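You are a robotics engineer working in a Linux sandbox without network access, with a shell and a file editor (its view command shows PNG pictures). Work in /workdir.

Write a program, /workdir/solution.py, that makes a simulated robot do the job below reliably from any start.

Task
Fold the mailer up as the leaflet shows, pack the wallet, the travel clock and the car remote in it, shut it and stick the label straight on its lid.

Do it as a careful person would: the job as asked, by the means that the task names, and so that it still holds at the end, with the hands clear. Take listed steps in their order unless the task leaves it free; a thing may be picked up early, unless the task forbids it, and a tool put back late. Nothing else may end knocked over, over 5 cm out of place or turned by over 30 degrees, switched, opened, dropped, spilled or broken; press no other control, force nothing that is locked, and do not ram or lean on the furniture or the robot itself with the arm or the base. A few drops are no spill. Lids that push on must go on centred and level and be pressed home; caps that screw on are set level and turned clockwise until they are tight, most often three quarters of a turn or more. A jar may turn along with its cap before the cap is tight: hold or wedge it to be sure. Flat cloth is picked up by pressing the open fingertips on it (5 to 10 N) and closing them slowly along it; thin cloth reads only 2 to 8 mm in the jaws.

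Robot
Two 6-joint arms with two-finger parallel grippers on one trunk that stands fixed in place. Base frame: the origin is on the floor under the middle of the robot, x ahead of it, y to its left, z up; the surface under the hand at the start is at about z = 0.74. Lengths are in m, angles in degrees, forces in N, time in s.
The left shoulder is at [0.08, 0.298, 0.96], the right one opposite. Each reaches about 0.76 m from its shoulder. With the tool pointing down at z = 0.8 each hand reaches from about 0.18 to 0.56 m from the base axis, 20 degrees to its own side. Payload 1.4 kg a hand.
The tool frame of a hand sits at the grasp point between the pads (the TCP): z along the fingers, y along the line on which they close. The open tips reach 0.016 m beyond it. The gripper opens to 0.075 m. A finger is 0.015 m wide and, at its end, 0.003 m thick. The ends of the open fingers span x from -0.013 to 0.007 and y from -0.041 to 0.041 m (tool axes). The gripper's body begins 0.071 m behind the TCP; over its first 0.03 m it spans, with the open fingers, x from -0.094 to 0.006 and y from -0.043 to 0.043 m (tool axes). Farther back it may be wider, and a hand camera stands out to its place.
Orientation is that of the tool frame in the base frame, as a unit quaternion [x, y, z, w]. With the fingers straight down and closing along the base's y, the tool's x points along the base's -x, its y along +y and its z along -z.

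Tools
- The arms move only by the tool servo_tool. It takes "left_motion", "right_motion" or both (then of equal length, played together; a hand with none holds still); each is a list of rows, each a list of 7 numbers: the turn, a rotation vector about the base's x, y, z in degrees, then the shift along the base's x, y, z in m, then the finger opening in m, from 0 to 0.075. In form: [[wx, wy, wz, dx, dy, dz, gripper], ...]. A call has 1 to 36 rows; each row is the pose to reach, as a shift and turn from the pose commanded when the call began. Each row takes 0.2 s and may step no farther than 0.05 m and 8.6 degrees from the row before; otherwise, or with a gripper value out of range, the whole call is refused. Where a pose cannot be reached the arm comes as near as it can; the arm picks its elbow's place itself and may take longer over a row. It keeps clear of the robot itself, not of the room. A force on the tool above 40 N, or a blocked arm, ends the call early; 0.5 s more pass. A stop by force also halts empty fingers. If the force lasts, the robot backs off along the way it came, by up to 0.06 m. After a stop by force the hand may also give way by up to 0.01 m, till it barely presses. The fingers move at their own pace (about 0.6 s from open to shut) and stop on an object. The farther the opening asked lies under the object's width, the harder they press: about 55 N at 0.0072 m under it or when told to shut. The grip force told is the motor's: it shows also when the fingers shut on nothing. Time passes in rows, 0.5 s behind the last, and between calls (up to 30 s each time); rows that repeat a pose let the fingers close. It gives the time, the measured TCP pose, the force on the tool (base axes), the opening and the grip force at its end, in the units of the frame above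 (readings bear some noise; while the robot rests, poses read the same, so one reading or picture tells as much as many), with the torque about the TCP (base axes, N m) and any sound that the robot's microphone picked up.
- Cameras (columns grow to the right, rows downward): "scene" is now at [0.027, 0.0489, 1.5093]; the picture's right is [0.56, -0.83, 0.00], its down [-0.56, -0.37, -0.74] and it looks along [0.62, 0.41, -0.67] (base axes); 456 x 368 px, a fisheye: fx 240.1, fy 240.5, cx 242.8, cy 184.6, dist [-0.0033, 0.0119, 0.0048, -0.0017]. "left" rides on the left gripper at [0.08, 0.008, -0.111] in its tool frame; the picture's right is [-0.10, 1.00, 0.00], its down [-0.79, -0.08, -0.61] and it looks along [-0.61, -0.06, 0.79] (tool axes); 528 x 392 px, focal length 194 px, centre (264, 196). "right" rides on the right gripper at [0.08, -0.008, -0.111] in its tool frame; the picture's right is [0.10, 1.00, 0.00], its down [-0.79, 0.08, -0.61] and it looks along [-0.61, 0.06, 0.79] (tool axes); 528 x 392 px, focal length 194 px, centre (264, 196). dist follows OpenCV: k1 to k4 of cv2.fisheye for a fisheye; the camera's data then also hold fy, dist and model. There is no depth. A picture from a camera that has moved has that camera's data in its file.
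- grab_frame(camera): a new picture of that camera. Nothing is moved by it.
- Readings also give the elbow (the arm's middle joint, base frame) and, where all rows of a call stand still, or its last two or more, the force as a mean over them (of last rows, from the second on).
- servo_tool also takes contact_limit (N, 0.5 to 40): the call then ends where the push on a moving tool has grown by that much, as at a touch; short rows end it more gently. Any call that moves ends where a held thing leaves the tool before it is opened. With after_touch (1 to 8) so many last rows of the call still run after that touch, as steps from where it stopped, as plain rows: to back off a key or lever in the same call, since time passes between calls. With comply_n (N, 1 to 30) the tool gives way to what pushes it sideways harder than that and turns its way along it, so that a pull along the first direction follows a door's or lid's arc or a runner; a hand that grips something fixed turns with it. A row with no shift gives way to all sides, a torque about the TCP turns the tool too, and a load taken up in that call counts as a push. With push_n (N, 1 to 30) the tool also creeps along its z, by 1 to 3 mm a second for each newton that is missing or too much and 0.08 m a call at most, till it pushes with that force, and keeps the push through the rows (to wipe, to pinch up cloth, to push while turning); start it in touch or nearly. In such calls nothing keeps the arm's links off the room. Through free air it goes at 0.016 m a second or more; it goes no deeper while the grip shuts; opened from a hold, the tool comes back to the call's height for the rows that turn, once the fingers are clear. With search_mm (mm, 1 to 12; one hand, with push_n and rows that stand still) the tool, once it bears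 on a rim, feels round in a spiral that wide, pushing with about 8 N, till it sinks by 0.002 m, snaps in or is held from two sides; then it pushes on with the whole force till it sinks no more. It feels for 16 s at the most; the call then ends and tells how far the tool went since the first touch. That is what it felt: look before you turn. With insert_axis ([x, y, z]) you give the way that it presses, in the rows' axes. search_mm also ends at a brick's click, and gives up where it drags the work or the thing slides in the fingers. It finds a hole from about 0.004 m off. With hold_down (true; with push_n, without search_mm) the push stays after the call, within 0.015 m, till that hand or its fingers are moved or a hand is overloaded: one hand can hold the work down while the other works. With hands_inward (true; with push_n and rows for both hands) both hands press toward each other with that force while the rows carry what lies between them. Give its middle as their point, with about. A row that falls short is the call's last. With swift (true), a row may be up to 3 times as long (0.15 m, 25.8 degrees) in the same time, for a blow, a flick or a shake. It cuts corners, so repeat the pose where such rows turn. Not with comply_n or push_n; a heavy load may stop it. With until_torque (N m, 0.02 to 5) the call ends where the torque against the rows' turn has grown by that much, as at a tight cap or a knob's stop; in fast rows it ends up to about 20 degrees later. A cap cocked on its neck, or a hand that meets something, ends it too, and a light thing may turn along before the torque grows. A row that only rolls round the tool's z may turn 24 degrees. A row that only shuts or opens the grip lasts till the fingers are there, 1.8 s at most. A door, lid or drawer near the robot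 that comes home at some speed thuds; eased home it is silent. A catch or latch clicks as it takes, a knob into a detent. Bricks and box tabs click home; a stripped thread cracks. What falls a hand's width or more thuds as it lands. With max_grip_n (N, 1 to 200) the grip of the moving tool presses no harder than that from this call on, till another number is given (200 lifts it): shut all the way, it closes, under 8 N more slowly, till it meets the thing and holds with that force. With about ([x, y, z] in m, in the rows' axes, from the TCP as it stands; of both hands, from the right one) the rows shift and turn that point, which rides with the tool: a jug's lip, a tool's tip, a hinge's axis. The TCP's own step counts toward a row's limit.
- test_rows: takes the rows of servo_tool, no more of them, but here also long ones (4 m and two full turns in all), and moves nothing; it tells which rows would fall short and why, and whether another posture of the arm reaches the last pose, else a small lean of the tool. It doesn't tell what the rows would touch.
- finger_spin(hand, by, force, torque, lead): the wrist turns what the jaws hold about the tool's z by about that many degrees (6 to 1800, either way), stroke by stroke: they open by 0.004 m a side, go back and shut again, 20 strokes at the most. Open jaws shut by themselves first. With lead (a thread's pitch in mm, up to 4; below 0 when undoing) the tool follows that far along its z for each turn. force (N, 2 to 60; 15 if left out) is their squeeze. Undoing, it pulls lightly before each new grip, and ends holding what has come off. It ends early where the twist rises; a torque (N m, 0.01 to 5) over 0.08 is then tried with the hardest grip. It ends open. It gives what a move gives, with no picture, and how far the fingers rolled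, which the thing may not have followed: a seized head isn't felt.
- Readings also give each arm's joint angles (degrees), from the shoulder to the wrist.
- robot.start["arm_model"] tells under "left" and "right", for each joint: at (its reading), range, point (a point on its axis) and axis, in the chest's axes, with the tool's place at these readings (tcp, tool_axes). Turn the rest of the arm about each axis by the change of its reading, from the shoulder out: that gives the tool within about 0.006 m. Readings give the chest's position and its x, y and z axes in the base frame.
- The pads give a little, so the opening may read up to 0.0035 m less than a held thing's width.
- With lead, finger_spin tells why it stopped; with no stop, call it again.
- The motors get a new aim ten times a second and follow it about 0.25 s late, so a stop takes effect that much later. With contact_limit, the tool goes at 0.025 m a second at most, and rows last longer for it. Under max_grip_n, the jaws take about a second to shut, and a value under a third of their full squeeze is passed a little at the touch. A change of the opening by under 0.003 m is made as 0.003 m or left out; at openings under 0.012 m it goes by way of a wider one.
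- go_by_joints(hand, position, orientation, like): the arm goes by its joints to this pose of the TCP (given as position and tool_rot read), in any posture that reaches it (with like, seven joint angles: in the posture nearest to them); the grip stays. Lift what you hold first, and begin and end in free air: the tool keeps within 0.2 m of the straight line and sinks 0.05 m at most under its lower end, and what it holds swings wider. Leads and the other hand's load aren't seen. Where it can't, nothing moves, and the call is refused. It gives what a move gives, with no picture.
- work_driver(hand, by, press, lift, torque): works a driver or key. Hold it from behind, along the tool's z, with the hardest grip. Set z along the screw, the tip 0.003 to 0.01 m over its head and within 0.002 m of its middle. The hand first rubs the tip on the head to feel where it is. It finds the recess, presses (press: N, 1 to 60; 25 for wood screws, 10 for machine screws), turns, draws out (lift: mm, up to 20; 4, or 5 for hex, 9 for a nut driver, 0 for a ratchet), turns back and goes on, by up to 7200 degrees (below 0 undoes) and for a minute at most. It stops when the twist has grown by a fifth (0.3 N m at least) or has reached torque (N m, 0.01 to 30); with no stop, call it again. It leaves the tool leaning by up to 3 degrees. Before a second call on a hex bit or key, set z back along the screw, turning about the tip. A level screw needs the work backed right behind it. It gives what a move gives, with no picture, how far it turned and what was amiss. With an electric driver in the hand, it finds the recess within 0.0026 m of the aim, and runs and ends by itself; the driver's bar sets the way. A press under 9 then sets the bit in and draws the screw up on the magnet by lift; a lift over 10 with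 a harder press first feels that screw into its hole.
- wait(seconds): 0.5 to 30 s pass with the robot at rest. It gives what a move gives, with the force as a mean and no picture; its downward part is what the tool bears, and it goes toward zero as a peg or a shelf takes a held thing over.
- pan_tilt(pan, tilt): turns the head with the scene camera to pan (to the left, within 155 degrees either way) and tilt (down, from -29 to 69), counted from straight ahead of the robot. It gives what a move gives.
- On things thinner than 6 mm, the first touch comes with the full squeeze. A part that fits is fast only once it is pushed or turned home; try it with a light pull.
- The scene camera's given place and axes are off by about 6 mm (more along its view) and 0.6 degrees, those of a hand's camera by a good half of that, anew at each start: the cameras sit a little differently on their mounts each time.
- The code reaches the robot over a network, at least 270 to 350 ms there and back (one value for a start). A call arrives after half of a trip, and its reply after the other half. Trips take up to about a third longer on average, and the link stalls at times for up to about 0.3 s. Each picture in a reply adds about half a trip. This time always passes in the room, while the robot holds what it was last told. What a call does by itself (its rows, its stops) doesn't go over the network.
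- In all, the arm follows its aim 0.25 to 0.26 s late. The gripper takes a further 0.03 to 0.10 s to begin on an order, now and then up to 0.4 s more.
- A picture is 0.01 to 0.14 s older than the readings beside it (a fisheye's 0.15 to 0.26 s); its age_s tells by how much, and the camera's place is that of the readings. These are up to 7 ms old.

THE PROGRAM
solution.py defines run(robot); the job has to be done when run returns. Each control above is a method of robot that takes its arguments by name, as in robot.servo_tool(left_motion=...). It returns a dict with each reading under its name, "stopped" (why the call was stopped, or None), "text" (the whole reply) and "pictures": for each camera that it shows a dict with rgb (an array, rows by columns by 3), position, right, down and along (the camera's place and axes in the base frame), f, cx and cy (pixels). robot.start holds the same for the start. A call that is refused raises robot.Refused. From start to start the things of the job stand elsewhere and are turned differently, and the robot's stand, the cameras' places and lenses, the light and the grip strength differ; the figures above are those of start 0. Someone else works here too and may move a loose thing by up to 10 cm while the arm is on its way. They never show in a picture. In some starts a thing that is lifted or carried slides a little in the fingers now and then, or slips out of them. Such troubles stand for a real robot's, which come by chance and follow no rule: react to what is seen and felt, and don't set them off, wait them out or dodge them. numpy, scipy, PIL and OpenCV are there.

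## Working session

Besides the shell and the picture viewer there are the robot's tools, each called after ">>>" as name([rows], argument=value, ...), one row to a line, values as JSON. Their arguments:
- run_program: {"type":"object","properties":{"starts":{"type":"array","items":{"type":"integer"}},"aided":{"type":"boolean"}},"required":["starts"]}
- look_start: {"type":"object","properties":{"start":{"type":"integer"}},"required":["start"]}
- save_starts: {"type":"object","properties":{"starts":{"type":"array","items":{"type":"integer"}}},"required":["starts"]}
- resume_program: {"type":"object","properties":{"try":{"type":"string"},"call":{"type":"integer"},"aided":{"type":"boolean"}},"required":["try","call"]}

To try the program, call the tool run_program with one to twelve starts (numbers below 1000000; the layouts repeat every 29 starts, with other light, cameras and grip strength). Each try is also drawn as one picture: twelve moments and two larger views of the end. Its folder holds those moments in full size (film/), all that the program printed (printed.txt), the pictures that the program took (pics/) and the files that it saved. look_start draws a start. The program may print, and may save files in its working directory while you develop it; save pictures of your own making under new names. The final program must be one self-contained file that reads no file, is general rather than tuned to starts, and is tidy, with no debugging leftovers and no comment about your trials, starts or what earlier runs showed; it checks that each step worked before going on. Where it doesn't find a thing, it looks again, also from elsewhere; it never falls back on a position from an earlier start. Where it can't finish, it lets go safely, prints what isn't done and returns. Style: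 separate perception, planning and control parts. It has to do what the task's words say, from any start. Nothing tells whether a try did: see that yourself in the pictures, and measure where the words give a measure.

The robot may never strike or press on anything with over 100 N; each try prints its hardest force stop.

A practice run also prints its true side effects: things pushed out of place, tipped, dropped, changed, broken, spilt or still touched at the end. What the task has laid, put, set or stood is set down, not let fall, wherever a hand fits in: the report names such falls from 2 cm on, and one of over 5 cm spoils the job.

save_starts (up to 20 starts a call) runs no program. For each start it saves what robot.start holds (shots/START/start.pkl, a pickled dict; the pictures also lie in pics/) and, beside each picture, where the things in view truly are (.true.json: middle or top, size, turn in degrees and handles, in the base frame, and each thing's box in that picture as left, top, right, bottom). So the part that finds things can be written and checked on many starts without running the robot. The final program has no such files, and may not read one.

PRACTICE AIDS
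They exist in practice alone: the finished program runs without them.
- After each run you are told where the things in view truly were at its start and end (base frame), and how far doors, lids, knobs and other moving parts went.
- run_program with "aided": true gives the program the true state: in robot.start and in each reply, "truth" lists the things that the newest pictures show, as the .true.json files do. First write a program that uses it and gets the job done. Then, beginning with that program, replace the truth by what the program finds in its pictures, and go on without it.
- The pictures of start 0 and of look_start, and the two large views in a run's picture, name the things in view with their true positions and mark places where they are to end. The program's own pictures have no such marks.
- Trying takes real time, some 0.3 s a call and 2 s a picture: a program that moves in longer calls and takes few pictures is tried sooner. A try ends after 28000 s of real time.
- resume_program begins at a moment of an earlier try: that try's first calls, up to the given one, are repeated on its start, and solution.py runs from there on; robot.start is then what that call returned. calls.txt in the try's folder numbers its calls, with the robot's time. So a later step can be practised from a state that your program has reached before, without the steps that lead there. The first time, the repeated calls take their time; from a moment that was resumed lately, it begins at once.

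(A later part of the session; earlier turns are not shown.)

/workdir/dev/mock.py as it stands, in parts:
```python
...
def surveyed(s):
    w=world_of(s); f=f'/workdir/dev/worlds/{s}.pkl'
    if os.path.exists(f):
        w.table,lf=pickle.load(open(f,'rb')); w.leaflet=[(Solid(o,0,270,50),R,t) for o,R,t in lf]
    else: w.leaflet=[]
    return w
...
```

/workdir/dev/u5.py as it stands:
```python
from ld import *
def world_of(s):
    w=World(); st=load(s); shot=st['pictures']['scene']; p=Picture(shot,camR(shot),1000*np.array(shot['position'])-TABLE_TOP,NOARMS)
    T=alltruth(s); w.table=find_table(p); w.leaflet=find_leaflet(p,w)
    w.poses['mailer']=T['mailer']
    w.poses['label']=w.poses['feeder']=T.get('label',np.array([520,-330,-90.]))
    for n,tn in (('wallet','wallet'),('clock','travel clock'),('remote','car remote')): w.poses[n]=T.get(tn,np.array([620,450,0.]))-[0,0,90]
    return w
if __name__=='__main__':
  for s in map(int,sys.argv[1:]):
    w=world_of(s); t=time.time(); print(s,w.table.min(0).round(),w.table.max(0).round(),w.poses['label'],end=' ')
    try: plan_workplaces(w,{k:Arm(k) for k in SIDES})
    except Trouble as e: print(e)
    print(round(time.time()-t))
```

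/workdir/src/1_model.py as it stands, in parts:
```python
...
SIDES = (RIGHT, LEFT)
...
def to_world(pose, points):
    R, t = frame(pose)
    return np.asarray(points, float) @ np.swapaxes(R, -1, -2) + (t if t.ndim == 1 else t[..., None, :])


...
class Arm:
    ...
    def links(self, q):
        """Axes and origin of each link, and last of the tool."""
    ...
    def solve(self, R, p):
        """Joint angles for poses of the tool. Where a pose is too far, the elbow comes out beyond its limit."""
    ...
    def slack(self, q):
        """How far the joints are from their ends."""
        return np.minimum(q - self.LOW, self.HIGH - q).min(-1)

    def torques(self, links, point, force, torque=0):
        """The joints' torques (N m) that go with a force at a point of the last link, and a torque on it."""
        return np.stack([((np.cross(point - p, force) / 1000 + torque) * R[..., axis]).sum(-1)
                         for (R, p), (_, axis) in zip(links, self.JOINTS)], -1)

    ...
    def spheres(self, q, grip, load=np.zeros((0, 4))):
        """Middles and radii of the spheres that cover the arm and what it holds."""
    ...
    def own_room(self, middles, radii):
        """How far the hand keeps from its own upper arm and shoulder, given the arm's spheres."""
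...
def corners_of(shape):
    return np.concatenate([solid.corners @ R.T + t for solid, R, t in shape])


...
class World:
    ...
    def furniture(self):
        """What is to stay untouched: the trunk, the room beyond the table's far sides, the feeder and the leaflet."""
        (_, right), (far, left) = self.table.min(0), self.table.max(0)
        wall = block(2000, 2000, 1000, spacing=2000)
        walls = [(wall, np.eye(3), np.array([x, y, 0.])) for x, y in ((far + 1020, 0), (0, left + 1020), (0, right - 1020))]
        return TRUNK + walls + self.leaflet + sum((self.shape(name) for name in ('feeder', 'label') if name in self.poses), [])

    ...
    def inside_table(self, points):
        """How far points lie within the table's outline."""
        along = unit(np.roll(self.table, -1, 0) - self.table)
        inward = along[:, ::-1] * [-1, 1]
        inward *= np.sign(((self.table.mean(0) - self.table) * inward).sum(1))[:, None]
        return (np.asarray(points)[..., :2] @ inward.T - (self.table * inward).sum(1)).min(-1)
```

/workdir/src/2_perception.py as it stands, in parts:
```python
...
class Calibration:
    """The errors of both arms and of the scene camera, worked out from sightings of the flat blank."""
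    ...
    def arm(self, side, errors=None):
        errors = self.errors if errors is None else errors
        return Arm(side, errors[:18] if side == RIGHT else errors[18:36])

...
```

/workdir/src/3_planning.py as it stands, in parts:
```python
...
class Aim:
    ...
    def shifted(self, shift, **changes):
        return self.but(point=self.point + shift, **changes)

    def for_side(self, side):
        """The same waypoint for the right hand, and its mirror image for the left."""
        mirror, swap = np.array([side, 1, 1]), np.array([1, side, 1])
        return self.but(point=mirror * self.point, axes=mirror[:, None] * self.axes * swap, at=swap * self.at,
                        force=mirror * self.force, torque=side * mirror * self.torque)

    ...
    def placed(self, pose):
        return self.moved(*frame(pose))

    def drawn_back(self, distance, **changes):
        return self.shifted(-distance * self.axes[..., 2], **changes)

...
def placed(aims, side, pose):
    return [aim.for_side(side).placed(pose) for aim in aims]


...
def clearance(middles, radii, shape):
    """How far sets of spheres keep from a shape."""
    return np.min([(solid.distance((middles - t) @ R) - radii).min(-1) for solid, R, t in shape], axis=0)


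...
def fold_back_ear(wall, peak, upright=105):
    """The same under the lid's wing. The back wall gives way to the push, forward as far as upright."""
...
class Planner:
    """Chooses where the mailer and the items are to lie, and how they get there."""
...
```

```bash
cd /workdir; cat src/2_perception.py
```

```text
# ======================================================================================================================
# Perception
# ======================================================================================================================

class Picture:
    """A picture with its camera's place and its pixels sorted by colour, measured against the table's own."""

    def __init__(self, shot, axes, origin, arms, tint=None):
        self.axes, self.origin = axes, origin
        self.focal = np.array([shot['f'], shot.get('fy', shot['f'])])
        self.fisheye = shot['dist'] if shot.get('model') == 'fisheye' else None
        self.centre = np.array([shot['cx'], shot['cy']]) - 0.5
        self.rgb = cv2.GaussianBlur(np.asarray(shot['rgb'], np.float32), (0, 0), 0.7)
        log = np.log(self.rgb + 5)
        warm, red, light = log[..., 0] - log[..., 2], log[..., 0] - log[..., 1], log.mean(2)
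        if tint is None:
            lit = light > np.log(35)
            bluest = lit & (np.abs(warm - np.percentile(warm[lit], 4)) < 0.1)
            tint = np.median(warm[bluest]), np.median(red[bluest])
        self.tint = tint
        warm, red = warm - tint[0], red - tint[1]
        table = warm < 0.14
        light = light - np.median(light[table & (light > np.log(35))] if table.mean() > 0.03 else light)
        table &= light > -0.9
        card = (warm > 0.55) & (red > 0.2) & (red < 0.62)
        seen = ~self.hidden_by(*arms)
        grey = seen & ~table & (warm < 0.55)
        self.layers = {'table': table, 'card': card, 'ground': table | card, 'thing': seen & ~table & ~card,
                       'red': seen & (red > 0.62), 'pale': grey & (light > -0.15), 'dark': grey & (light < -0.25),
                       'white': grey & (light > 0.1)}
        self.layers['not card'] = seen & ~card
        self.layers['not white'] = ~self.layers['white'] & (light < 0.35) & seen

    def project(self, points):
        local = (points - self.origin) @ self.axes
        if self.fisheye is None:
            return self.centre + self.focal * local[..., :2] / np.maximum(local[..., 2:], 5)
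        off = np.linalg.norm(local[..., :2], axis=-1, keepdims=True) + 1e-9
        angle = np.arctan2(off, local[..., 2:])
        bent = angle * np.polyval([*self.fisheye[::-1], 1], angle ** 2)
        return self.centre + self.focal * local[..., :2] * bent / off

    def paint(self, clouds):
        """The mask of the pixels that convex clouds of points cover."""
        mask = np.zeros(self.rgb.shape[:2], np.uint8)
        for cloud in clouds:
            cloud = cloud[(cloud - self.origin) @ self.axes[:, 2] > 15]
            if len(cloud) > 2:
                cv2.fillConvexPoly(mask, cv2.convexHull((16 * self.project(cloud)).astype(np.int32)), 1, shift=4)
        return mask > 0

    def cover(self, shape):
        return self.paint(np.vstack([solid.corners, solid.points[::3]]) @ R.T + t for solid, R, t in shape)

    def hidden_by(self, middles, radii):
        apart = np.linalg.norm(middles - self.origin, axis=1) > radii + 35
        ball = unit(np.array([v for v in itertools.product((-1, 0, 1), repeat=3) if any(v)], float))
        return self.paint(middles[apart, None] + (radii[apart, None, None] + 3) * ball)

    def read(self, mask, pixels):
        """A mask's values at pixels; False outside the picture."""
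        u, v = np.moveaxis(np.round(pixels).astype(int), -1, 0)
        height, width = mask.shape
        return (u >= 0) & (u < width) & (v >= 0) & (v < height) & mask[v.clip(0, height - 1), u.clip(0, width - 1)]

    def silhouette(self, shape):
        """The points on a shape's outline in this picture: their solid, place in it, pixel and outward normal."""
        found = []
        for number, (solid, R, t) in enumerate(shape):
            eye = (self.origin - t) @ R
            across = unit(np.cross(solid.starts - eye, solid.tangents))
            heights = (solid.corners - eye) @ across.T
            sense = (heights.max(0) < 0.01).astype(int) - (heights.min(0) > -0.01)
            chosen = sense[solid.edge_of] != 0
            edges, local = solid.edge_of[chosen], solid.points[chosen]
            if solid.half[2] <= BOARD / 2:      # a board's cut edge is dark: the edge that shows is its near face's
                local[:, 2] = solid.middle[2] + np.copysign(solid.half[2], eye[2])
            found.append((np.full(len(edges), number), local, local @ R.T + t, solid.tangents[edges] @ R.T,
                          (sense[:, None] * across)[edges] @ R.T))
        owners, local, points, tangents, outward = map(np.concatenate, zip(*found))
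        pixels = self.project(points)
        normals = unit(self.project(points + 0.2 * tangents) - pixels)[:, ::-1] * [1, -1]
        normals *= np.sign(((self.project(points + 0.2 * outward) - pixels) * normals).sum(1, keepdims=True))
        clear = ~self.cover(shape)
        free = self.read(clear, pixels + 2.8 * normals) & self.read(clear, pixels + 4.5 * normals)
        free &= (points - self.origin) @ self.axes[:, 2] > 30
        return owners[free], local[free], pixels[free], normals[free]

    def find_edges(self, pixels, normals, radius, inside, outside):
        """Where along each normal one layer gives way to another: whether it does, and how many pixels out."""
        steps = np.arange(-radius - 3, radius + 3.1, 0.5)
        track = pixels[:, None] + steps[:, None] * normals[:, None]
        colours = np.stack([map_coordinates(self.rgb[..., c], [track[..., 1], track[..., 0]], order=1)
                            for c in range(3)], -1)
        change = np.linalg.norm(colours[:, 7:-3] - colours[:, 3:-7], axis=-1)
        peak = (change[:, 1:-1] >= change[:, :-2]) & (change[:, 1:-1] >= change[:, 2:])
        valid = self.read(self.layers[inside], track[:, 1:-11]) & self.read(self.layers[outside], track[:, 11:-1])
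        strength = change[:, 1:-1] * peak * valid / (1 + (steps[6:-6] / (2 * radius)) ** 2)
        best, rows = strength.argmax(1), np.arange(len(pixels))
        before, at, after = (change[rows, best + k] for k in range(3))
        fine = np.clip(0.25 * (before - after) / np.minimum(before - 2 * at + after, -1e-6), -0.25, 0.25)
        return strength[rows, best] > 8, steps[6:-6][best] + fine

    def shadow(self, points):
        """Where on the table's plane the camera sees points."""
        return (self.origin + (points - self.origin) * self.origin[2] / (self.origin[2] - points[:, 2:]))[:, :2]


PLAN_STEP = 4


def plan_grid(middle, half):
    xs, ys = (m + PLAN_STEP * np.arange(-(h // PLAN_STEP), h // PLAN_STEP + 1) for m, h in zip(middle, half))
    return np.stack(np.meshgrid(xs, ys, 0., indexing='ij'), -1)[:, :, 0]


def large_patches(mask, share, width):
    """The patches of a mask that are wider than so many cells and have a share of the largest one's area."""
    _, patches, stats, _ = cv2.connectedComponentsWithStats(cv2.morphologyEx(np.uint8(mask), cv2.MORPH_OPEN, np.ones((width, width))))
    areas = stats[1:, cv2.CC_STAT_AREA]
    return np.isin(patches, 1 + np.flatnonzero(areas >= share * areas.max(initial=0)))


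def find_table(picture):
    """The rectangle round the table's colour."""
    grid = plan_grid((600, 0), (480, 950))
    blue = large_patches(picture.read(picture.layers['table'], picture.project(grid)), 0.1, 7)
    if not blue.any():
        raise Trouble('the table is not in view')
    return cv2.boxPoints(cv2.minAreaRect(np.float32(grid[blue][:, :2]))).astype(float)


def find_leaflet(picture, world):
    """The upright block round the leaflet's pale patch that takes up least of the table."""
    grid = plan_grid((600, 0), (480, 950))
    on_table = world.inside_table(grid) > 20
    pale = large_patches(picture.read(picture.layers['pale'], picture.project(grid)) & on_table, 1, 3)
    if pale.sum() * PLAN_STEP ** 2 < 150 ** 2:
        return []
    blocks = []
    for yaw in range(0, 90, 2):
        patch, table = (to_local((0, 0, yaw), grid[cells])[:, :2] for cells in (pale, on_table))
        low, high = patch.min(0), patch.max(0)
        blocks.append((((table >= low) & (table <= high)).all(1).sum(), yaw, low[0], high[0], low[1], high[1]))
    _, yaw, *bounds = min(blocks)
    return alone(Solid(rectangle(*bounds), 0, 270, 50), rot(Z, yaw))


def match(picture, contrast, shape, guess, reach, yaws):
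    """The pose near a guess at which a shape's shadow covers most of its colour and is ringed by the ground's.

    contrast gives for points on the table 1 where they show the colour and -1 where they show the ground.
    """
    shadows = [[picture.shadow(corners_of([one])) for one in moved(shape, *frame([*guess[:2], yaw]))] for yaw in yaws]
    cloud = np.concatenate(sum(shadows, []))
    middle, half = (cloud.max(0) + cloud.min(0)) / 2, np.ptp(cloud, axis=0) / 2 + 24
    plan, patch = np.float32(contrast(plan_grid(middle, half + reach))), plan_grid(middle, half)
    best = (-np.inf, None)
    for yaw, shadow in zip(yaws, shadows):
        mask = np.zeros(patch.shape[:2], np.uint8)
        for points in shadow:
            cells = 16 * (points - patch[0, 0, :2])[:, ::-1] / PLAN_STEP
            cv2.fillConvexPoly(mask, cv2.convexHull(cells.astype(np.int32)), 1, shift=4)
        ring = cv2.dilate(mask, np.ones((9, 9))) - mask
        scores = cv2.matchTemplate(plan, np.float32(mask / mask.sum() - ring / ring.sum()) / 2, cv2.TM_CCORR)
        cell = np.unravel_index(scores.argmax(), scores.shape)
        if scores[cell] > best[0]:
            shift = PLAN_STEP * (cell - (np.array(scores.shape) - 1) / 2)
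            best = scores[cell], np.array([*(guess[:2] + shift * (1 - corners_of(shape)[:, 2].mean() / picture.origin[2])), yaw])
    return best


Fit = namedtuple('Fit', 'values covariance count share')


def fit(pictures, shape_of, start, spread, inside, outside, radii):
    """The values near a start for which a shape's outline lies on the edges in the pictures."""
    start = np.array(start, float)
    values, prior, nudge = start.copy(), np.diag(1 / np.square(spread, dtype=float)), 0.05
    for radius in radii:
        shape = shape_of(values)
        nudged = [[np.array(column) for column in list(zip(*shape_of(values + nudge * e)))[1:]] for e in np.eye(len(start))]
        slopes, gaps, expected = [np.zeros((0, len(start)))], [np.zeros(0)], 0
        for picture in pictures:
            owners, local, pixels, normals = picture.silhouette(shape)
            if not len(owners):
                continue
            found, gap = picture.find_edges(pixels, normals, radius, inside, outside)
            shifts = [((picture.project(apply(R[owners], local) + t[owners]) - pixels) * normals).sum(1) for R, t in nudged]
            slopes.append(np.stack(shifts, 1)[found] / nudge)
            gaps.append(gap[found])
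            expected += (picture.read(picture.layers[inside], pixels - 3 * normals)
                         | picture.read(picture.layers[outside], pixels - 3 * normals)).sum()
        slopes, gaps, step = np.concatenate(slopes), np.concatenate(gaps), np.zeros(len(start))
        for scale in radius * np.array([1, 0.5, 0.3, 0.2, 0.2]):
            weights = 1 / (1 + ((gaps - slopes @ step) / scale) ** 2)
            information = slopes.T @ (weights[:, None] * slopes) + prior
            step = np.linalg.solve(information, slopes.T @ (weights * gaps) + prior @ (start - values))
        values += step
    count = int((np.abs(gaps - slopes @ step) < 1.5).sum())
    return Fit(values, np.linalg.inv(information), count, count / max(expected, 1))


# How a thing looks: its colour and the ground's for finding it, and the layers on the two sides of its outline.
Look = namedtuple('Look', 'colour ground inside outside period')
LOOKS = {'mailer': Look('card', 'table', 'card', 'table', 360),
         'wallet': Look('red', 'ground', 'thing', 'ground', 180),
         'clock': Look('pale', 'ground', 'thing', 'ground', 180),
         'remote': Look('dark', 'ground', 'thing', 'ground', 180),
         'label': Look('white', 'dark', 'white', 'not white', 180)}
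Sighting = namedtuple('Sighting', 'camera motors axes origin weight placing')


class Calibration:
    """The errors of both arms and of the scene camera, worked out from sightings of the flat blank."""

    ARM_SPREAD = np.r_[0.7, 1, 1, 1.5, 1.5, 3, [0.25] * 3, [3.5] * 3, [0.5] * 3, [5] * 3]
    USUAL = -0.75 * np.isin(np.arange(42), (13, 31))           # both shoulders lean back a little
    SCENE_SPREAD = np.r_[[0.6] * 3, 6, 6, 9]
    HAND_NOISE, SCENE_NOISE = np.r_[[0.05] * 3, [0.3] * 3], np.r_[[0.01] * 3, [0.1] * 3]

    def __init__(self):
        self.errors = self.USUAL.copy()
        self.placings = []
        self.sightings = []

    def arm(self, side, errors=None):
        errors = self.errors if errors is None else errors
        return Arm(side, errors[:18] if side == RIGHT else errors[18:36])

    def scene(self, axes, origin, errors=None):
        errors = self.errors if errors is None else errors
        return axes @ rotation(errors[36:39]), origin + axes @ errors[39:42]

    def add(self, picture, camera, state):
        """Measures a camera's place from the blank. state holds the arm's motor angles or the scene camera's place."""
        pose, origin = self.placings[-1], picture.origin
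        blank = moved(mailer_shape({}), *frame(pose))

        def seen_from(shift):
            back = rotation(shift[:3]).T
            return moved(blank, back, origin - back @ (origin + shift[3:]))

        first = not any(s.camera == camera for s in self.sightings)
        radii = (8, 5, 3, 3) if camera == 'scene' else (40, 28, 18, 10, 5, 3, 3) if first else (24, 14, 8, 4, 3)
        found = fit([picture], seen_from, np.zeros(6), [4] * 3 + [15] * 3, 'card', 'table', radii)
        if found.count < 70 or found.share < 0.6:
            return False
        R, t = frame(pose)
        noise = self.SCENE_NOISE if camera == 'scene' else self.HAND_NOISE
        weight = np.linalg.cholesky(np.linalg.inv(0.5 * found.covariance + np.diag(noise ** 2))).T
        self.sightings.append(Sighting(camera, state, R.T @ rotation(found.values[:3]) @ picture.axes,
                                       R.T @ (origin + found.values[3:] - t), weight, len(self.placings) - 1))
        return True

    def misfits(self, values):
        """How far each sighting lies from what the errors and the blank's placings predict, in spreads."""
        placings, misfits = values[42:].reshape(-1, 3), np.zeros((len(self.sightings), 6))
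        for camera in {s.camera for s in self.sightings}:
            numbers = [n for n, s in enumerate(self.sightings) if s.camera == camera]
            _, states, axes, origins, weights, placing = zip(*(self.sightings[n] for n in numbers))
            if camera == 'scene':
                own_axes, own_origins = self.scene(*map(np.array, zip(*states)), values)
            else:
                arm = self.arm(camera, values)
                own_axes, own_origins = arm.camera(arm.from_motors(np.array(states)))
            R, t = frame(placings[list(placing)])
            gaps = np.hstack([turn_between(R @ np.array(axes), own_axes), own_origins - apply(R, origins) - t])
            misfits[numbers] = apply(np.array(weights), gaps)
        return misfits

    def solve(self):
        """Gauss-Newton steps in which sightings that fit badly count less."""
        values = np.r_[self.errors, np.ravel(self.placings)]
        usual = np.r_[self.USUAL, values[42:]]
        prior = np.diag(np.r_[self.ARM_SPREAD, self.ARM_SPREAD, self.SCENE_SPREAD, np.full(len(values) - 42, 100)] ** -2.)
        for _ in range(2):
            gaps = self.misfits(values).ravel()
            slopes = np.stack([self.misfits(values + 0.01 * e).ravel() - gaps for e in np.eye(len(values))], 1) / 0.01
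            weights = np.ones(len(gaps))
            for _ in range(6):
                step = np.linalg.solve(slopes.T @ (weights[:, None] * slopes) + prior, prior @ (usual - values) - slopes.T @ (weights * gaps))
                weights = np.repeat(1 / (1 + ((gaps + slopes @ step).reshape(-1, 6) ** 2).mean(1) / 9), 6)
            values = values + step
        self.errors, self.placings = values[:42], list(values[42:].reshape(-1, 3))
        return np.sqrt(np.mean(self.misfits(values) ** 2, axis=1))


class Eyes:
    """Takes pictures and keeps the world up to date with them. A camera is 'scene' or a hand's side."""

    def __init__(self, rig, world):
        self.rig, self.world = rig, world
        self.calibration = Calibration()
        self.tints = {}

    def take(self, camera):
        """A new picture, and the state of the camera from which its place was reckoned."""
        shot = self.rig.grab(camera)
        if camera == 'scene':
            u, _, v = np.linalg.svd(np.array([shot['right'], shot['down'], shot['along']]).T)
            state = u @ v, 1000 * np.array(shot['position']) - TABLE_TOP
            place = self.calibration.scene(*state)
        else:
            hand = self.rig.hands[camera]
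            state = hand.bent_motors()
            place = hand.arm.camera(hand.arm.from_motors(state))
        arms = [np.concatenate(parts) for parts in zip(*(hand.spheres() for hand in self.rig.hands.values()))]
        picture = Picture(shot, *place, arms, self.tints.get(camera))
        self.tints[camera] = picture.tint
        return picture, state

    def pictures(self, *cameras):
        return [self.take(camera)[0] for camera in cameras]

    def calibrate(self, camera):
        """Adds a sighting of the flat blank, if the camera sees enough of it."""
        picture, state = self.take(camera)
        if not self.calibration.add(picture, camera, state):
            return False
        self.misfits = self.calibration.solve()
        for side, hand in self.rig.hands.items():
            hand.arm = self.calibration.arm(side)
        self.world.poses['mailer'] = self.calibration.placings[-1]
        return True

    def search(self, name, picture, guess=(500, 0, 0), reach=(400, 760), turn=180, step=10, least=0.3):
        """The coarse pose of a thing near a guess, or None."""
        world, look, pose = self.world, LOOKS[name], np.array(guess, float)
        layer = picture.layers[look.colour].astype(int) - picture.layers[look.ground]
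        if name in ITEM_SIZES:
            layer *= ~picture.cover(world.shape('feeder') + world.leaflet)

        def contrast(grid):
            pixels = picture.project(grid)
            return (picture.read(layer > 0, pixels).astype(int) - picture.read(layer < 0, pixels)) * (world.inside_table(grid) > 0)

        shape, turn = world.shape(name, (0, 0, 0)), min(turn, look.period / 2)
        _, pose = match(picture, contrast, shape, pose, np.array(reach), pose[2] + np.arange(-turn, turn + 1, step))
        self.score, pose = match(picture, contrast, shape, pose, np.array([40, 40]), pose[2] + step * np.arange(-1, 1.1, 0.25))
        return pose if self.score > least else None

    def find_feeder(self, picture):
        """The pose of the label on its feeder, which lies behind it, or None."""
        pose = self.search('label', picture)
        if pose is None:
            return None
        pose = max((pose + [0, 0, turn] for turn in (0, 90, 180, 270)),
                   key=lambda turned: picture.layers['thing'][picture.cover(self.world.shape('feeder', turned))].mean())
        return self.refine('label', [picture], pose).values

    def refine(self, name, pictures, guess, radii=(8, 5, 3), spread=(12, 12, 10)):
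        look = LOOKS[name]
        return fit(pictures, lambda pose: self.world.shape(name, pose), guess, spread, look.inside, look.outside, radii)

    def scan_fold(self, pictures, name, angles):
        """Sets a fold to the angle at which the mailer covers most card and least table in the pictures."""
        R, t = frame(self.world.poses['mailer'])
        worth = [p.layers['card'].astype(float) - p.layers['table'] for p in pictures]
        sizes = [np.sum((p.origin - t) ** 2) / np.prod(p.focal) for p in pictures]
        scores = []
        for angle in angles:
            shape = moved(mailer_shape({**self.world.folds, name: angle}), R, t)
            scores.append(sum(size * w[p.cover(shape)].sum() for p, w, size in zip(pictures, worth, sizes))
                          - 0.5 * abs(angle - self.world.folds[name]))
        self.world.folds[name] = float(angles[int(np.argmax(scores))])

    def fit_mailer(self, pictures, loose, radii, spread=(8, 8, 4)):
        """Fits the mailer's pose and its loose folds to the pictures."""
        world = self.world

        def shape_of(values):
            return moved(mailer_shape({**world.folds, **dict(zip(loose, values[3:]))}), *frame(values[:3]))

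        start = np.r_[world.poses['mailer'], [world.folds[name] for name in loose]]
        return fit(pictures, shape_of, start, np.r_[spread, [4] * len(loose)], 'card', 'not card', radii)

    def find_item(self, name, picture):
        """The pose of an item, near where it was or else anywhere, or None."""
        near = self.search(name, picture, self.world.poses[name], (130, 130)) if name in self.world.poses else None
        pose = self.search(name, picture) if near is None else near
        return None if pose is None else self.refine(name, [picture], pose, (4, 3), (4, 4, 5)).values

    def find_blank(self, picture):
        pose = self.search('mailer', picture)
        return None if pose is None else self.refine('mailer', [picture], pose).values

    def notice_shift(self):
        """Begins a new placing of the blank if it has been moved since the last."""
        picture, = self.pictures('scene')
        known = self.calibration.placings[-1]
        found = self.refine('mailer', [picture], known)
        pose = found.values if found.share > 0.6 else self.find_blank(picture)
        if pose is not None and np.linalg.norm(pose_change(known, pose) * [1, 1, 3]) > 8:
            self.calibration.placings.append(pose)

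    def close_up(self, name, side):
        """Measures the pose of an item or the label with a hand's camera. Tells whether it is about where it was."""
        picture, = self.pictures(side)
        pose = self.search(name, picture, self.world.poses[name], (24, 24), 15, 5, 0.4)
        if pose is not None:
            self.world.poses[name] = self.refine(name, [picture], pose, (7, 4, 3), (5, 5, 5)).values
        return pose is not None

    def track_mailer(self, pictures, scans):
        """Measures the mailer's pose and folds. scans gives the angles to try for the folds that may have changed much."""
        world = self.world
        loose = [name for name in PANELS if name in scans or name in world.loose]
        for reach in (0, 40, 160):
            if reach:
                pose = self.search('mailer', pictures[0], world.poses['mailer'], (reach, reach), reach / 4, 5)
                world.poses['mailer'] = world.poses['mailer'] if pose is None else pose
            world.poses['mailer'] = self.fit_mailer(pictures, [], (12, 7, 4)).values
            for name, angles in scans.items():
                self.scan_fold(pictures, name, angles)
            found = self.fit_mailer(pictures, loose, (6, 4, 3))
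            world.poses['mailer'] = found.values[:3]
            world.folds.update(zip(loose, found.values[3:]))
            self.share = found.share
            if found.count > 100 and found.share > 0.6:
                return True
        return False
```

```bash
cd /workdir; cat dev/devrun.py dev/mk.sh dev/ld.py dev/pp.py; ls dev/worlds; cat dev/mock.py
```

```text
"""dev run: logs, compares vision with the truth, may put the truth in its place, checkpoints"""
import os,traceback
TN={'mailer front wall':'front','mailer back wall':'back','mailer lid':'lid','mailer tuck flap':'tuck'}
for _s in('left','right'): TN.update({f'mailer {_s} outer wall':f'{_s} outer',f'mailer {_s} wall top':f'{_s} top',f'mailer {_s} inner wall':f'{_s} inner',f'mailer {_s} lid wing':f'{_s} wing',f'mailer {_s} back ear':f'{_s} back ear',f'mailer {_s} front ear':f'{_s} front ear'})
TI={'wallet':'wallet','clock':'travel clock','remote':'car remote','label':'label','mailer':'mailer'}
def short(n): return ''.join(w[0] for w in n.split()) if ' ' in n else n[:2]
def devrun(robot,upto=99,aid=True,ck=None,after=None,patience=3):
    r=W.Rec(robot); out=open('dev.txt','w',buffering=1); S={'G':None,'k':0}
    def log(*a): print(f'{r.n:3d} {r.time:5.0f}',*a,file=out)
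    r.log=log
    if ck:
        job,S=pickle.load(open(ck,'rb')); job.rig.robot=r; job.planner.stages=work_stages(); r.n=S['n']
    else: job=Job(r)
    def tp(n):
        t=r.truth.get(TI[n])
        if not t: return None
        p=np.array([1000*t['centre'][0],1000*t['centre'][1],t['yaw']-90*(n in ITEM_SIZES)])
        if S['G'] is not None:
            a,b=S['G']; p=np.r_[to_world(a,to_local(b,p*[1,1,0]))[:2],p[2]+a[2]-b[2]]
        return p
    def tf(since): return {TN[n]:t['now'] for n,t in r.truth.items() if n in TN and t['at']>=since}
    def fs(F): return ' '.join(f'{short(n)}={v:.0f}' for n,v in F.items() if abs(v)>2.5)
    def track(self,pictures,scans):
        before=(job.poses['mailer'].copy(),dict(job.folds),set(job.world.loose)); t0=time.process_time(); ok=TRACK(self,pictures,scans); F=tf(r.n-2); P=tp('mailer')
        r.mark('look',dict(before=before,scans={k:list(v) for k,v in scans.items()},pose=P,folds=F,got=(job.poses['mailer'],dict(job.folds)),holds=list(job.holds),places=[(p.axes,p.origin,p.tint) for p in pictures],arms=[np.concatenate(x) for x in zip(*(h.spheres() for h in job.hands.values()))],table=job.world.table))
        if P is None: log('look',ok,job.poses['mailer'].round(),f'sh {self.share:.2f}',fs(job.folds)); return ok
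        d=pose_change(P,job.poses['mailer']); bad={n:job.folds[n]-v for n,v in F.items() if abs(job.folds[n]-v)>4}
        log('look',list(scans),P.round(),'moved',pose_change(before[0],P).round(),'true',fs(F),'| est',fs({n:job.folds[n] for n in {*scans,*job.world.loose} if n not in F}),'| err',d.round(1),fs(bad),f'sh {self.share:.2f} {time.process_time()-t0:.1f}s','' if ok else 'LOST')
        if aid:
            if np.abs(d*[1,1,2]).max()>3: job.poses['mailer']=P
            job.folds.update({n:F[n] for n in bad}); return True
        return ok
    def close(self,name,side):
        b=job.poses[name]; ok=CLOSE(self,name,side); P=tp(name)
        if P is not None:
            e=lambda p:(lambda d:np.r_[d[:2],wrap(d[2],180)].round(1))(pose_change(P,p)); log('close',name,ok,'scene err',e(b),'err',e(job.poses[name]))
        return ok
    TRACK,CLOSE=Eyes.track_mailer,Eyes.close_up; Eyes.track_mailer=track; Eyes.close_up=close
    def traced(cls,name,f=lambda *a:a):
        g=getattr(cls,name)
        def h(self,*a,**k):
            log('>',name,*f(*a)); return g(self,*a,**k)
        setattr(cls,name,h)
    traced(Worker,'back_off'); traced(Preparer,'put_aside',lambda n,s:[n]); traced(Preparer,'carry',lambda n,s,a:[n,s,a[1].point.round(),'w',round(job.hands[s].width,1)]); traced(Planner,'raking'); traced(Planner,'drag_stroke',lambda ro:[ro[0].round(),ro[-1].round()])
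    TRIM=Rig.trim; BO=Worker.back_off; S.setdefault('bo',0)
    def trim(self,side,d,**k):
        h=self.hands[side]; a=(d@h.miss()).round(1); f=np.linalg.norm(h.aim.force); t=fs(tf(r.n)); TRIM(self,side,d,**k); log('   trim',a,'>',(d@h.miss()).round(1),f'F {f:.1f}>{np.linalg.norm(h.aim.force):.1f}',t,'>',fs(tf(r.n)))
    Rig.trim=trim
    def attempt(self,step,*a):
        try: step(*a); return True
        except Trouble as e:
            log('   INTERRUPTED',e); S['bo']+=1
            if S['bo']>patience: raise RuntimeError('too many interruptions')
            self.back_off(); return False
    Worker.attempt=attempt
    steps=job.steps(); res='OK'
    try:
        for k in range(S['k'],min(upto,len(steps))):
            title,f=steps[k]; S.update(k=k,n=r.n); job.rig.robot=None; pickle.dump((job,S),open(f'ck{k}.pkl','wb')); job.rig.robot=r; log('==',k,title)
            f()
            if k==1:
                T=tp('mailer'); log('cal',job.eyes.misfits.round(1),job.eyes.calibration.errors.round(1),len(job.eyes.calibration.placings))
                if T is not None: S['G']=(job.poses['mailer'].copy(),T); log('gauge',pose_change(T,job.poses['mailer']).round(1))
            if k==2: log('places',{k:tuple(map(int,v)) for k,v in job.planner.places.items()})
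        if after: after(job,r,log)
    except Exception as e:
        res=f'FAIL {title}: {e!r}'; log(res,traceback.format_exc() if not isinstance(e,Trouble) else '')
    try: job.back_off(); job.eyes.pictures('scene',*SIDES); log('end',fs(tf(r.n-2))); job.park()
    except Exception as e: log('park',repr(e))
    print(res,round(r.time)); log('END',res)
#!/bin/bash
# dev build: mk.sh "devrun arguments" [extra file]
cd /workdir
{ cat src/[0-9]*.py; echo; echo "import sys,time,pickle; sys.path.insert(0,'/workdir/dev'); import wrap as W; np.set_printoptions(suppress=True,precision=2,linewidth=400); cv2.setNumThreads(1)"
  echo "import types; _m=types.ModuleType('sol'); _m.__dict__.update(globals()); sys.modules['sol']=_m"
  echo "for _v in list(globals().values()):"; echo "    if isinstance(_v,type) and _v.__module__==__name__: _v.__module__='sol'"
  cat dev/devrun.py; [ -n "$2" ] && cat $2; echo "def run(robot): devrun(robot,$1)"; } > solution.py
python -m py_compile solution.py
import sys,glob,pickle,time; sys.path.insert(0,'/workdir/dev')
for _f in sorted(glob.glob('/workdir/src/[0-9]*.py')): exec(compile(open(_f).read(),_f,'exec'))
np.set_printoptions(suppress=True,precision=2,linewidth=200)
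from view import sheet, runlog, pics
from util import camR, truth, load
def overlay(p,shape,scale=2,col=(255,255,0),im=None):
    if im is None: im=cv2.resize(np.clip(p.rgb,0,255).astype(np.uint8),None,fx=scale,fy=scale,interpolation=cv2.INTER_CUBIC)
    o,l,u,n=p.silhouette(shape)
    for a in u: cv2.circle(im,tuple((((a+.5)*scale-.5)*8).astype(int)),5,col,-1,cv2.LINE_AA,3)
    return im
NOARMS=(np.zeros((0,3)),np.zeros(0))
import wrap as W
def logof(n,start=None):
    return W.read(sorted(glob.glob(f'/workdir/runs/{int(n):03d}_start{"*" if start is None else start}/log.bin'))[0])
def grabs(log):
    """(call, camera, shot, hands' motors, widths)"""
    H={s:Hand(s) for s in SIDES}; out=[]
    for i,n,k,r in log:
        if n=='mark': continue
        if 'left_position' in r:
            for h in H.values(): h.read(r)
        if n=='grab_frame':
            c=k['camera']; out.append((i,{'left':LEFT,'right':RIGHT}.get(c,c),r['pictures'][c],{s:H[s].motors for s in SIDES},{s:H[s].width for s in SIDES}))
    return out
def picture_of(g,cal,tint=None):
    i,c,shot,m,w=g; arms=[np.concatenate(x) for x in zip(*(cal.arm(s).spheres(cal.arm(s).from_motors(m[s]),w[s]) for s in SIDES))]
    if c=='scene':
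        state=camR(shot),1000*np.array(shot['position'])-TABLE_TOP; place=cal.scene(*state)
    else: state=m[c]; place=cal.arm(c).camera(cal.arm(c).from_motors(state))
    return Picture(shot,*place,arms,tint),state
def alltruth(s):
    return {n:np.array([1000*t['centre'][0],1000*t['centre'][1],t['yaw']]) for n,t in truth(s%29).items() if 'yaw' in t and 'centre' in t}
import types
_m=types.ModuleType('sol'); _m.__dict__.update(globals()); sys.modules['sol']=_m
def job_of(run,start,k):
    return pickle.load(open(glob.glob(f'/workdir/runs/{int(run):03d}_start{start}/ck{k}.pkl')[0],'rb'))[0]
from ld import *
def pp(run,start,calls,cams=('scene','right','left'),scale=0.75,cols=3,box=None):
    ims=[];lab=[]
    for i,n,k,r in logof(run,start):
        if n!='mark' and i in calls:
            for c in cams:
                if c in r.get('pictures',{}):
                    im=np.asarray(r['pictures'][c]['rgb'])
                    if c=='scene' and box: im=cv2.resize(im[box[1]:box[3],box[0]:box[2]],None,fx=528/(box[2]-box[0]),fy=528/(box[2]-box[0]),interpolation=cv2.INTER_CUBIC)
                    ims.append(im); lab.append(f'{i} {c}')
    print(lab); sheet(ims,'/workdir/v/a.png',cols,scale,lab)
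if __name__=='__main__': pp(int(sys.argv[1]),int(sys.argv[2]),eval(sys.argv[3]),**eval('dict(%s)'%(sys.argv[4] if len(sys.argv)>4 else '')))
0.pkl
11.pkl
17.pkl
18.pkl
2.pkl
20.pkl
23.pkl
24.pkl
25.pkl
6.pkl
7.pkl
8.pkl
from ld import *
from u5 import world_of
import traceback,os
def surveyed(s):
    w=world_of(s); f=f'/workdir/dev/worlds/{s}.pkl'
    if os.path.exists(f):
        w.table,lf=pickle.load(open(f,'rb')); w.leaflet=[(Solid(o,0,270,50),R,t) for o,R,t in lf]
    else: w.leaflet=[]
    return w
class Fake:
    class Refused(Exception): pass
    def __init__(s,st):
        s.start={k:v for k,v in st.items() if k!='pictures'}; s.H={k:Hand(k) for k in SIDES}; s.t=0; s.job=None; s.n=0; s.worst={}
        for h in s.H.values(): h.read(st); h.g=75; h.obj=0
    def reply(s):
        r={'stopped':None}
        for k,h in s.H.items():
            R,p=h.pose; q=h.nominal.solve(R,p); r[h.name+'_tool_rot']=Rotation.from_matrix(R).as_quat(); r[h.name+'_position']=(p+TABLE_TOP)/1000
            r[h.name+'_joint angles']=np.insert(q*[k,1,1,1,k,k]+[0,0,0,0,90,0],2,0); r[h.name+'_width']=max(h.g,h.obj)/1000
        s.n+=1; return r
    def note(s,key,v):
        key=(s.stage,key); s.worst[key]=min(s.worst.get(key,1e9),v)
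    def servo_tool(s,**k):
        n=len(next(iter(k.values()))); s.t+=0.2*n+0.9; B={}
        for side,h in s.H.items():
            m=np.array(k.get(h.name+'_motion',[[0]*6+[h.g/1000]]*n)); R=rotation(m[:,:3])@h.pose[0]; p=h.pose[1]+1000*m[:,3:6]
            q=h.nominal.solve(R,p); a=s.job.hands[side].arm; s.note('slack',h.nominal.slack(q).min()); qq=a.from_motors(q)
            B[side]=[a.spheres(x,1000*g) for x,g in zip(qq,m[:,6])]; h.pose=R[-1],p[-1]; h.g=1000*m[-1,6]
            if h.name+'_motion' in k and 'label' in s.job.poses:
                M=np.array([b[0] for b in B[side]]); [s.note(f'F{i}{h.name[0]}',clearance(M,B[side][0][1],[o]).min()) for i,o in enumerate(s.job.world.furniture())]
        s.note('arms',min((cdist(a[0],b[0])-a[1][:,None]-b[1]).min() for a,b in zip(B[1],B[-1])))
        return s.reply()
    def go_by_joints(s,**k): s.t+=1; return s.reply()
    def pan_tilt(s,**k): s.t+=1; return s.reply()
    def wait(s,**k): s.t+=1; return s.reply()
EXPECT={'inner':47,'ear':85,'wing':84,'outer':35,'lid':90}
def dry(start,upto=99):
    r=Fake(load(start)); r.stage='init'; job=r.job=Job(r); w=surveyed(start); job.world.table=w.table; job.world.leaflet=w.leaflet; job.poses.update(w.poses); E=job.eyes; ev=[]
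    job.survey=job.park; E.calibrate=lambda c:True; E.notice_shift=lambda:0; E.pictures=lambda *c:[None]*len(c); E.find_feeder=lambda p:job.poses['label']; E.find_item=lambda n,p:job.poses[n]
    def close_up(n,side):
        if n!='label': r.H[side].obj=ITEM_SIZES[n][0]
        return True
    E.close_up=close_up
    carry=job.carry
    def c2(n,side,aims): carry(n,side,aims); r.H[side].obj=0; ev.append(f'{n[:3]}>{aims[1].point[:2].round()}')
    job.carry=c2
    for fn in ('raking','drag_stroke'):
        def mk(f,fn):
            def g(*a): ev.append(fn[:4]); return f(*a)
            return g
        setattr(job.planner,fn,mk(getattr(job.planner,fn),fn))
    def track(p,scans):
        r.t+=1.5
        for n in scans: job.folds[n]=EXPECT.get(n.split()[-1]) or (35 if job.folds[n]<20 else 82)
        return True
    E.track_mailer=track
    go=job.go_on
    def g2(pl):
        go(pl)
        if any(len(a)==1 and a[0].grip==0 and a[0].force[2]<-20 for a in pl.values()): job.rig.clicks+=1
    job.go_on=g2; T=[]
    for title,f in job.steps()[:upto]:
        r.stage=title; t0=time.process_time()
        try: f()
        except Exception as e:
            print(start,'FAIL',title,repr(e)); 
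            if not isinstance(e,Trouble): traceback.print_exc()
            break
        T.append(f'{r.t:.0f}/{time.process_time()-t0:.0f}')
    print(start,*T,'calls',r.n,*ev); print('   ',{k:tuple(map(int,v)) for k,v in job.planner.places.items() if (v!=USUAL_PLACE).any()},{f'{a[:14]}:{b}':round(float(v)) for (a,b),v in r.worst.items() if v<{'slack':1,'arms':6}.get(b,4)})
    return job
if __name__=='__main__':
    for s in map(int,sys.argv[1:]): dry(s)
```

```bash
cd /workdir/dev; cat > lim.py <<'EOF'
from mock import *
class H:
    def __init__(s,side): s.arm=Calibration().arm(side)
def planner(s):
    return Planner(surveyed(s),{k:H(k) for k in SIDES})
GRID=np.array(list(itertools.product(range(335,480,15),range(-5,240,20),range(-114,-65,8))),float)
def table(P,name,pose):
    st=P.stages[name]; F=P.world.furniture(); out=[]
    for side,aim in st.waypoints:
        a=aim.placed(pose); arm=P.hands[side].arm; q=arm.solve(*a.tool); pushed=q+arm.GIVE*arm.torques(arm.links(q),a.point,a.force,a.torque); sp=arm.spheres(q,a.grip)
        v={'slack%d'%np.minimum(q-arm.LOW,arm.HIGH-q).argmin():3*arm.slack(q),'pushed%d'%np.minimum(pushed-arm.LOW,arm.HIGH-pushed).argmin():3*arm.slack(pushed),'own':arm.own_room(*sp)}
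        v.update({f'F{i}':clearance(*sp,[o]) for i,o in enumerate(F)})
        k=min(v,key=v.get); out.append((round(float(v[k])),k,side,aim.point.round().tolist(),aim.grip))
    out.append((round(float(clearance(to_world(pose,st.outline),0,F))),'outline',0,[],0)); out.append((round(float(2*P.world.inside_table(to_world(pose,st.rests)).min())),'rests',0,[],0))
    return sorted(out)
def best(P,name):
    st=P.stages[name]; F=P.world.furniture(); poses=GRID
    room=np.minimum(clearance(to_world(poses,st.outline),0,F),2*P.world.inside_table(to_world(poses,st.rests)).min(1))
    for side,aim in st.waypoints:
        live=room>-25
        room[live]=np.minimum(room[live],P.room(side,[aim.placed(poses[live])],F))
    return poses[room.argmax()],room.max()
if __name__=='__main__':
    for a in sys.argv[1:]:
        s,name=a.split(':'); P=planner(int(s)); p,r=best(P,name); print(a,p,round(r))
        for t in table(P,name,p)[:7]: print('    ',*t)
EOF
python lim.py 7:walls 2:walls 17:walls 11:walls 11:left 0:right
```

```text
7:walls [380. 155. -82.] -1
     -1 F0 -1 [-62.0, -120.0, 93.0] 50
     -1 F6 1 [198.0, 0.0, 44.0] 50
     -1 F6 1 [198.0, 0.0, 44.0] 50
     3 F5 -1 [-62.0, 231.0, 70.0] 50
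     5 F6 1 [198.0, 0.0, 44.0] 0
     6 F5 -1 [-125.0, 209.0, 108.0] 50
     9 F6 1 [197.0, 0.0, 45.0] 0
2:walls [395.  -5. -74.] 4
     4 F5 -1 [-62.0, 231.0, 70.0] 50
     5 F0 -1 [-62.0, -120.0, 93.0] 50
     10 F5 -1 [-125.0, 209.0, 108.0] 50
     28 F0 -1 [-62.0, -102.0, 120.0] 50
     28 F5 -1 [-62.0, 215.0, 99.0] 50
     36 F0 -1 [50.0, -127.0, 28.0] 0
     45 F0 -1 [50.0, -127.0, 85.0] 0
17:walls [380.  55. -90.] 7
     7 F0 -1 [-62.0, -120.0, 93.0] 50
     11 F0 -1 [50.0, -127.0, 28.0] 0
     17 F0 -1 [50.0, -127.0, 85.0] 0
     17 F7 1 [198.0, 0.0, 44.0] 50
     17 F7 1 [198.0, 0.0, 44.0] 50
     21 F7 1 [198.0, 0.0, 44.0] 0
     23 F7 1 [197.0, 0.0, 45.0] 0
11:walls [395.  -5. -82.] 11
     11 F0 -1 [-62.0, -120.0, 93.0] 50
     11 F5 -1 [-125.0, 209.0, 108.0] 50
     32 F6 1 [198.0, 0.0, 44.0] 0
     32 F6 1 [198.0, 0.0, 44.0] 50
     32 F6 1 [198.0, 0.0, 44.0] 50
     35 F0 -1 [-62.0, -102.0, 120.0] 50
     35 F5 -1 [-228.0, 0.0, 98.0] 50
11:left [ 335.   -5. -106.] 4
     4 F0 -1 [-132.0, -71.0, 40.0] 0
     4 slack3 -1 [-181.0, 81.0, 89.0] 0
     23 slack3 -1 [-170.0, 88.0, 190.0] 50
     27 F0 -1 [-95.0, -60.0, 170.0] 26
     32 F0 -1 [-132.0, -72.0, 102.0] 0
     34 F0 1 [38.0, -55.0, 33.0] 30
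     35 F0 -1 [-130.0, -36.0, 40.0] 0
0:right [410. 155. -90.] 11
     11 pushed5 1 [69.0, 48.0, 51.0] 0
     17 F6 1 [208.0, 0.0, 37.0] 30
     29 F6 1 [250.0, 0.0, 82.0] 30
     30 pushed5 1 [78.0, 35.0, 53.0] 0
     31 F0 1 [132.0, -71.0, 40.0] 0
     38 F6 1 [203.0, 0.0, 41.0] 0
     38 slack2 1 [62.0, 169.0, 154.0] 50
```

```bash
cd /workdir/dev; cat > /tmp/a.py <<'EOF'
import sys; sys.path.insert(0,'/workdir/dev')
from lim import *
P=planner(11)
for side in SIDES:
  arm=P.hands[side].arm
  for pose in ([410,35,-90],[380,35,-90],[380,100,-90]):
    print(side,pose)
    A=fold_back_ear(85,150)
    alt=[A[1].shifted((45,0,15)),A[1].drawn_back(45),A[1].shifted((60,0,0))]
    for a in alt+A[:6]+A[-1:]:
        b=a.for_side(side).placed(np.array(pose,float)); q=arm.solve(*b.tool); print('   ',a.point.round(),q.round(),round(arm.slack(q),1))
EOF
python /tmp/a.py
```

```text
1 [410, 35, -90]
    [173.  76.  59.] [  4.  61.  65.  56. -50. -16.] 32.2
    [162.  79.  73.] [  5.  60.  64.  57. -50. -14.] 31.1
    [188.  76.  44.] [  2.  63.  65.  56. -50. -18.] 31.7
    [181.  81.  89.] [  3.  60.  60.  63. -50. -17.] 24.9
    [128.  76.  44.] [  9.  62.  67.  47. -50.  -7.] 38.1
    [129.  55.  46.] [  9.  53.  85.  31. -49.   1.] 38.9
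    [129.  48.  47.] [  9.  48.  96.  20. -48.   9.] 40.3
    [129.  41.  46.] [  9.  44. 104.   9. -46.  17.] 42.3
    [129.  39.  45.] [ 10.  41. 111.   0. -43.  24.] 44.9
    [142. -15. 106.] [ 22.   7. 150. -24.  -4.  74.] 24.9
1 [380, 35, -90]
    [173.  76.  59.] [  4.  54.  79.  49. -50. -15.] 37.9
    [162.  79.  73.] [  6.  53.  78.  50. -50. -13.] 37.9
    [188.  76.  44.] [  2.  56.  79.  49. -50. -18.] 38.0
    [181.  81.  89.] [  3.  52.  75.  56. -50. -17.] 32.1
    [128.  76.  44.] [ 10.  55.  81.  39. -50.  -6.] 38.1
    [129.  55.  46.] [ 10.  47.  96.  25. -49.   2.] 39.0
    [129.  48.  47.] [ 10.  43. 105.  14. -47.  10.] 40.5
    [129.  41.  46.] [ 10.  39. 114.   4. -45.  18.] 42.6
    [129.  39.  45.] [ 11.  37. 120.  -5. -43.  25.] 45.3
    [142. -15. 106.] [ 25.   1. 156. -25.  -2.  75.] 18.7
1 [380, 100, -90]
    [173.  76.  59.] [ 12.  53.  80.  38. -50.  -3.] 38.4
    [162.  79.  73.] [ 14.  53.  78.  40. -49.  -1.] 38.6
    [188.  76.  44.] [ 11.  55.  81.  38. -50.  -5.] 38.2
    [181.  81.  89.] [ 11.  51.  77.  45. -50.  -4.] 38.3
    [128.  76.  44.] [ 18.  56.  79.  31. -49.   5.] 39.4
    [129.  55.  46.] [ 18.  48.  95.  16. -47.  14.] 41.4
    [129.  48.  47.] [ 19.  44. 104.   6. -44.  22.] 43.8
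    [129.  41.  46.] [ 19.  41. 111.  -3. -41.  29.] 46.8
    [129.  39.  45.] [ 20.  39. 117. -11. -38.  36.] 50.4
    [142. -15. 106.] [ 38.   8. 149. -24.   8.  84.] 26.4
-1 [410, 35, -90]
    [173.  76.  59.] [ 4. 65. 58. 69. 49. 28.] 19.2
    [162.  79.  73.] [ 3. 63. 57. 70. 49. 26.] 18.5
    [188.  76.  44.] [ 6. 67. 57. 70. 49. 31.] 18.2
    [181.  81.  89.] [ 5. 64. 52. 76. 49. 30.] 11.6
    [128.  76.  44.] [-1. 63. 64. 58. 50. 20.] 29.9
    [129.  55.  46.] [-0. 54. 83. 43. 50. 13.] 38.0
    [129.  48.  47.] [ 0. 49. 93. 32. 50.  5.] 38.4
    [129.  41.  46.] [  0.  44. 102.  21.  49.  -3.] 39.3
    [129.  39.  45.] [  0.  41. 109.  11.  47. -11.] 40.9
    [142. -15. 106.] [ -6.   3. 153. -22.  15. -63.] 21.5
-1 [380, 35, -90]
    [173.  76.  59.] [ 5. 57. 73. 62. 49. 29.] 26.3
    [162.  79.  73.] [ 3. 56. 73. 62. 49. 27.] 25.6
    [188.  76.  44.] [ 7. 60. 72. 63. 49. 32.] 25.5
    [181.  81.  89.] [ 6. 56. 69. 69. 49. 30.] 19.1
    [128.  76.  44.] [-1. 56. 78. 51. 50. 20.] 37.0
    [129.  55.  46.] [-0. 48. 94. 38. 50. 12.] 38.0
    [129.  48.  47.] [  0.  44. 103.  27.  50.   5.] 38.4
    [129.  41.  46.] [  0.  40. 111.  17.  49.  -3.] 39.3
    [129.  39.  45.] [  0.  36. 118.   7.  47. -11.] 40.9
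    [142. -15. 106.] [ -7.  -4. 160. -22.  15. -63.] 15.1
-1 [380, 100, -90]
    [173.  76.  59.] [13. 62. 64. 75. 47. 40.] 13.2
    [162.  79.  73.] [11. 61. 63. 75. 47. 38.] 12.8
    [188.  76.  44.] [15. 66. 61. 76. 46. 43.] 12.1
    [181.  81.  89.] [14. 62. 58. 82. 46. 41.] 5.9
    [128.  76.  44.] [ 7. 60. 71. 64. 48. 32.] 24.5
    [129.  55.  46.] [ 8. 52. 87. 51. 49. 26.] 36.8
    [129.  48.  47.] [ 9. 47. 97. 41. 50. 19.] 38.2
    [129.  41.  46.] [ 10.  42. 105.  31.  50.  12.] 38.2
    [129.  39.  45.] [ 11.  39. 112.  22.  49.   4.] 38.6
    [142. -15. 106.] [ 11.  -3. 158. -16.  27. -50.] 16.9
```

```bash
cd /workdir/dev; cat > /tmp/a.py <<'EOF'
import sys; sys.path.insert(0,'/workdir/dev')
from lim import *
P=planner(11)
print(corners_of(P.world.leaflet)[:4].round())
for pose in ([410,35,-90],[380,-5,-90],[380,-45,-90]):
    print(pose)
    for t in table(P,'left',np.array(pose,float))[:5]: print('    ',*t)
for s in (0,2,6,7,8,17,18,20,23,24,25):
    w=surveyed(s); print(s, corners_of(w.leaflet)[:4,:2].round().tolist() if w.leaflet else None, w.poses['feeder'].round())
EOF
python /tmp/a.py
```

```text
[[541. 325. 270.]
 [880. 337. 270.]
 [864. 817. 270.]
 [524. 806. 270.]]
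[410, 35, -90]
     -56 F5 -1 [-181.0, 81.0, 89.0] 0
     -19 F5 -1 [-128.0, 76.0, 44.0] 0
     -9 F5 -1 [-129.0, 41.0, 46.0] 0
     -3 F5 -1 [-129.0, 55.0, 46.0] 0
     9 F5 -1 [-128.0, 36.0, 45.0] 0
[380, -5, -90]
     -13 F5 -1 [-181.0, 81.0, 89.0] 0
     1 F0 -1 [-132.0, -71.0, 40.0] 0
     28 F5 -1 [-128.0, 76.0, 44.0] 0
     31 F0 -1 [-132.0, -72.0, 102.0] 0
     33 F0 -1 [-130.0, -36.0, 40.0] 0
[380, -45, -90]
     1 F0 -1 [-132.0, -71.0, 40.0] 0
     17 F5 -1 [-181.0, 81.0, 89.0] 0
     24 outline 0 [] 0
     31 F0 -1 [-132.0, -72.0, 102.0] 0
     33 F0 -1 [-130.0, -36.0, 40.0] 0
0 [[660.0, 436.0], [852.0, 436.0], [852.0, 904.0], [660.0, 904.0]] [ 441. -235.  -90.]
2 [[859.0, 248.0], [891.0, 698.0], [654.0, 715.0], [622.0, 264.0]] [ 463. -438.  -96.]
6 [[713.0, 374.0], [976.0, 383.0], [960.0, 859.0], [696.0, 850.0]] [ 580. -202. -108.]
7 [[655.0, 419.0], [913.0, 465.0], [836.0, 899.0], [579.0, 854.0]] [ 514. -169.  -53.]
8 [[759.0, 128.0], [1039.0, 167.0], [964.0, 702.0], [684.0, 662.0]] [ 647. -343.  -76.]
17 [[629.0, 376.0], [932.0, 398.0], [902.0, 821.0], [599.0, 799.0]] [ 537. -186. -105.]
18 [[500.0, 484.0], [822.0, 495.0], [808.0, 909.0], [485.0, 897.0]] [ 378. -280.  -89.]
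20 [[725.0, 471.0], [971.0, 480.0], [956.0, 916.0], [710.0, 907.0]] [ 564. -142. -106.]
23 [[595.0, 438.0], [906.0, 470.0], [857.0, 932.0], [546.0, 899.0]] [ 469. -274.  -67.]
24 [[744.0, 384.0], [968.0, 384.0], [968.0, 900.0], [744.0, 900.0]] [ 609. -213. -125.]
25 [[749.0, 332.0], [1038.0, 393.0], [942.0, 848.0], [652.0, 786.0]] [ 455. -386.  -92.]
```

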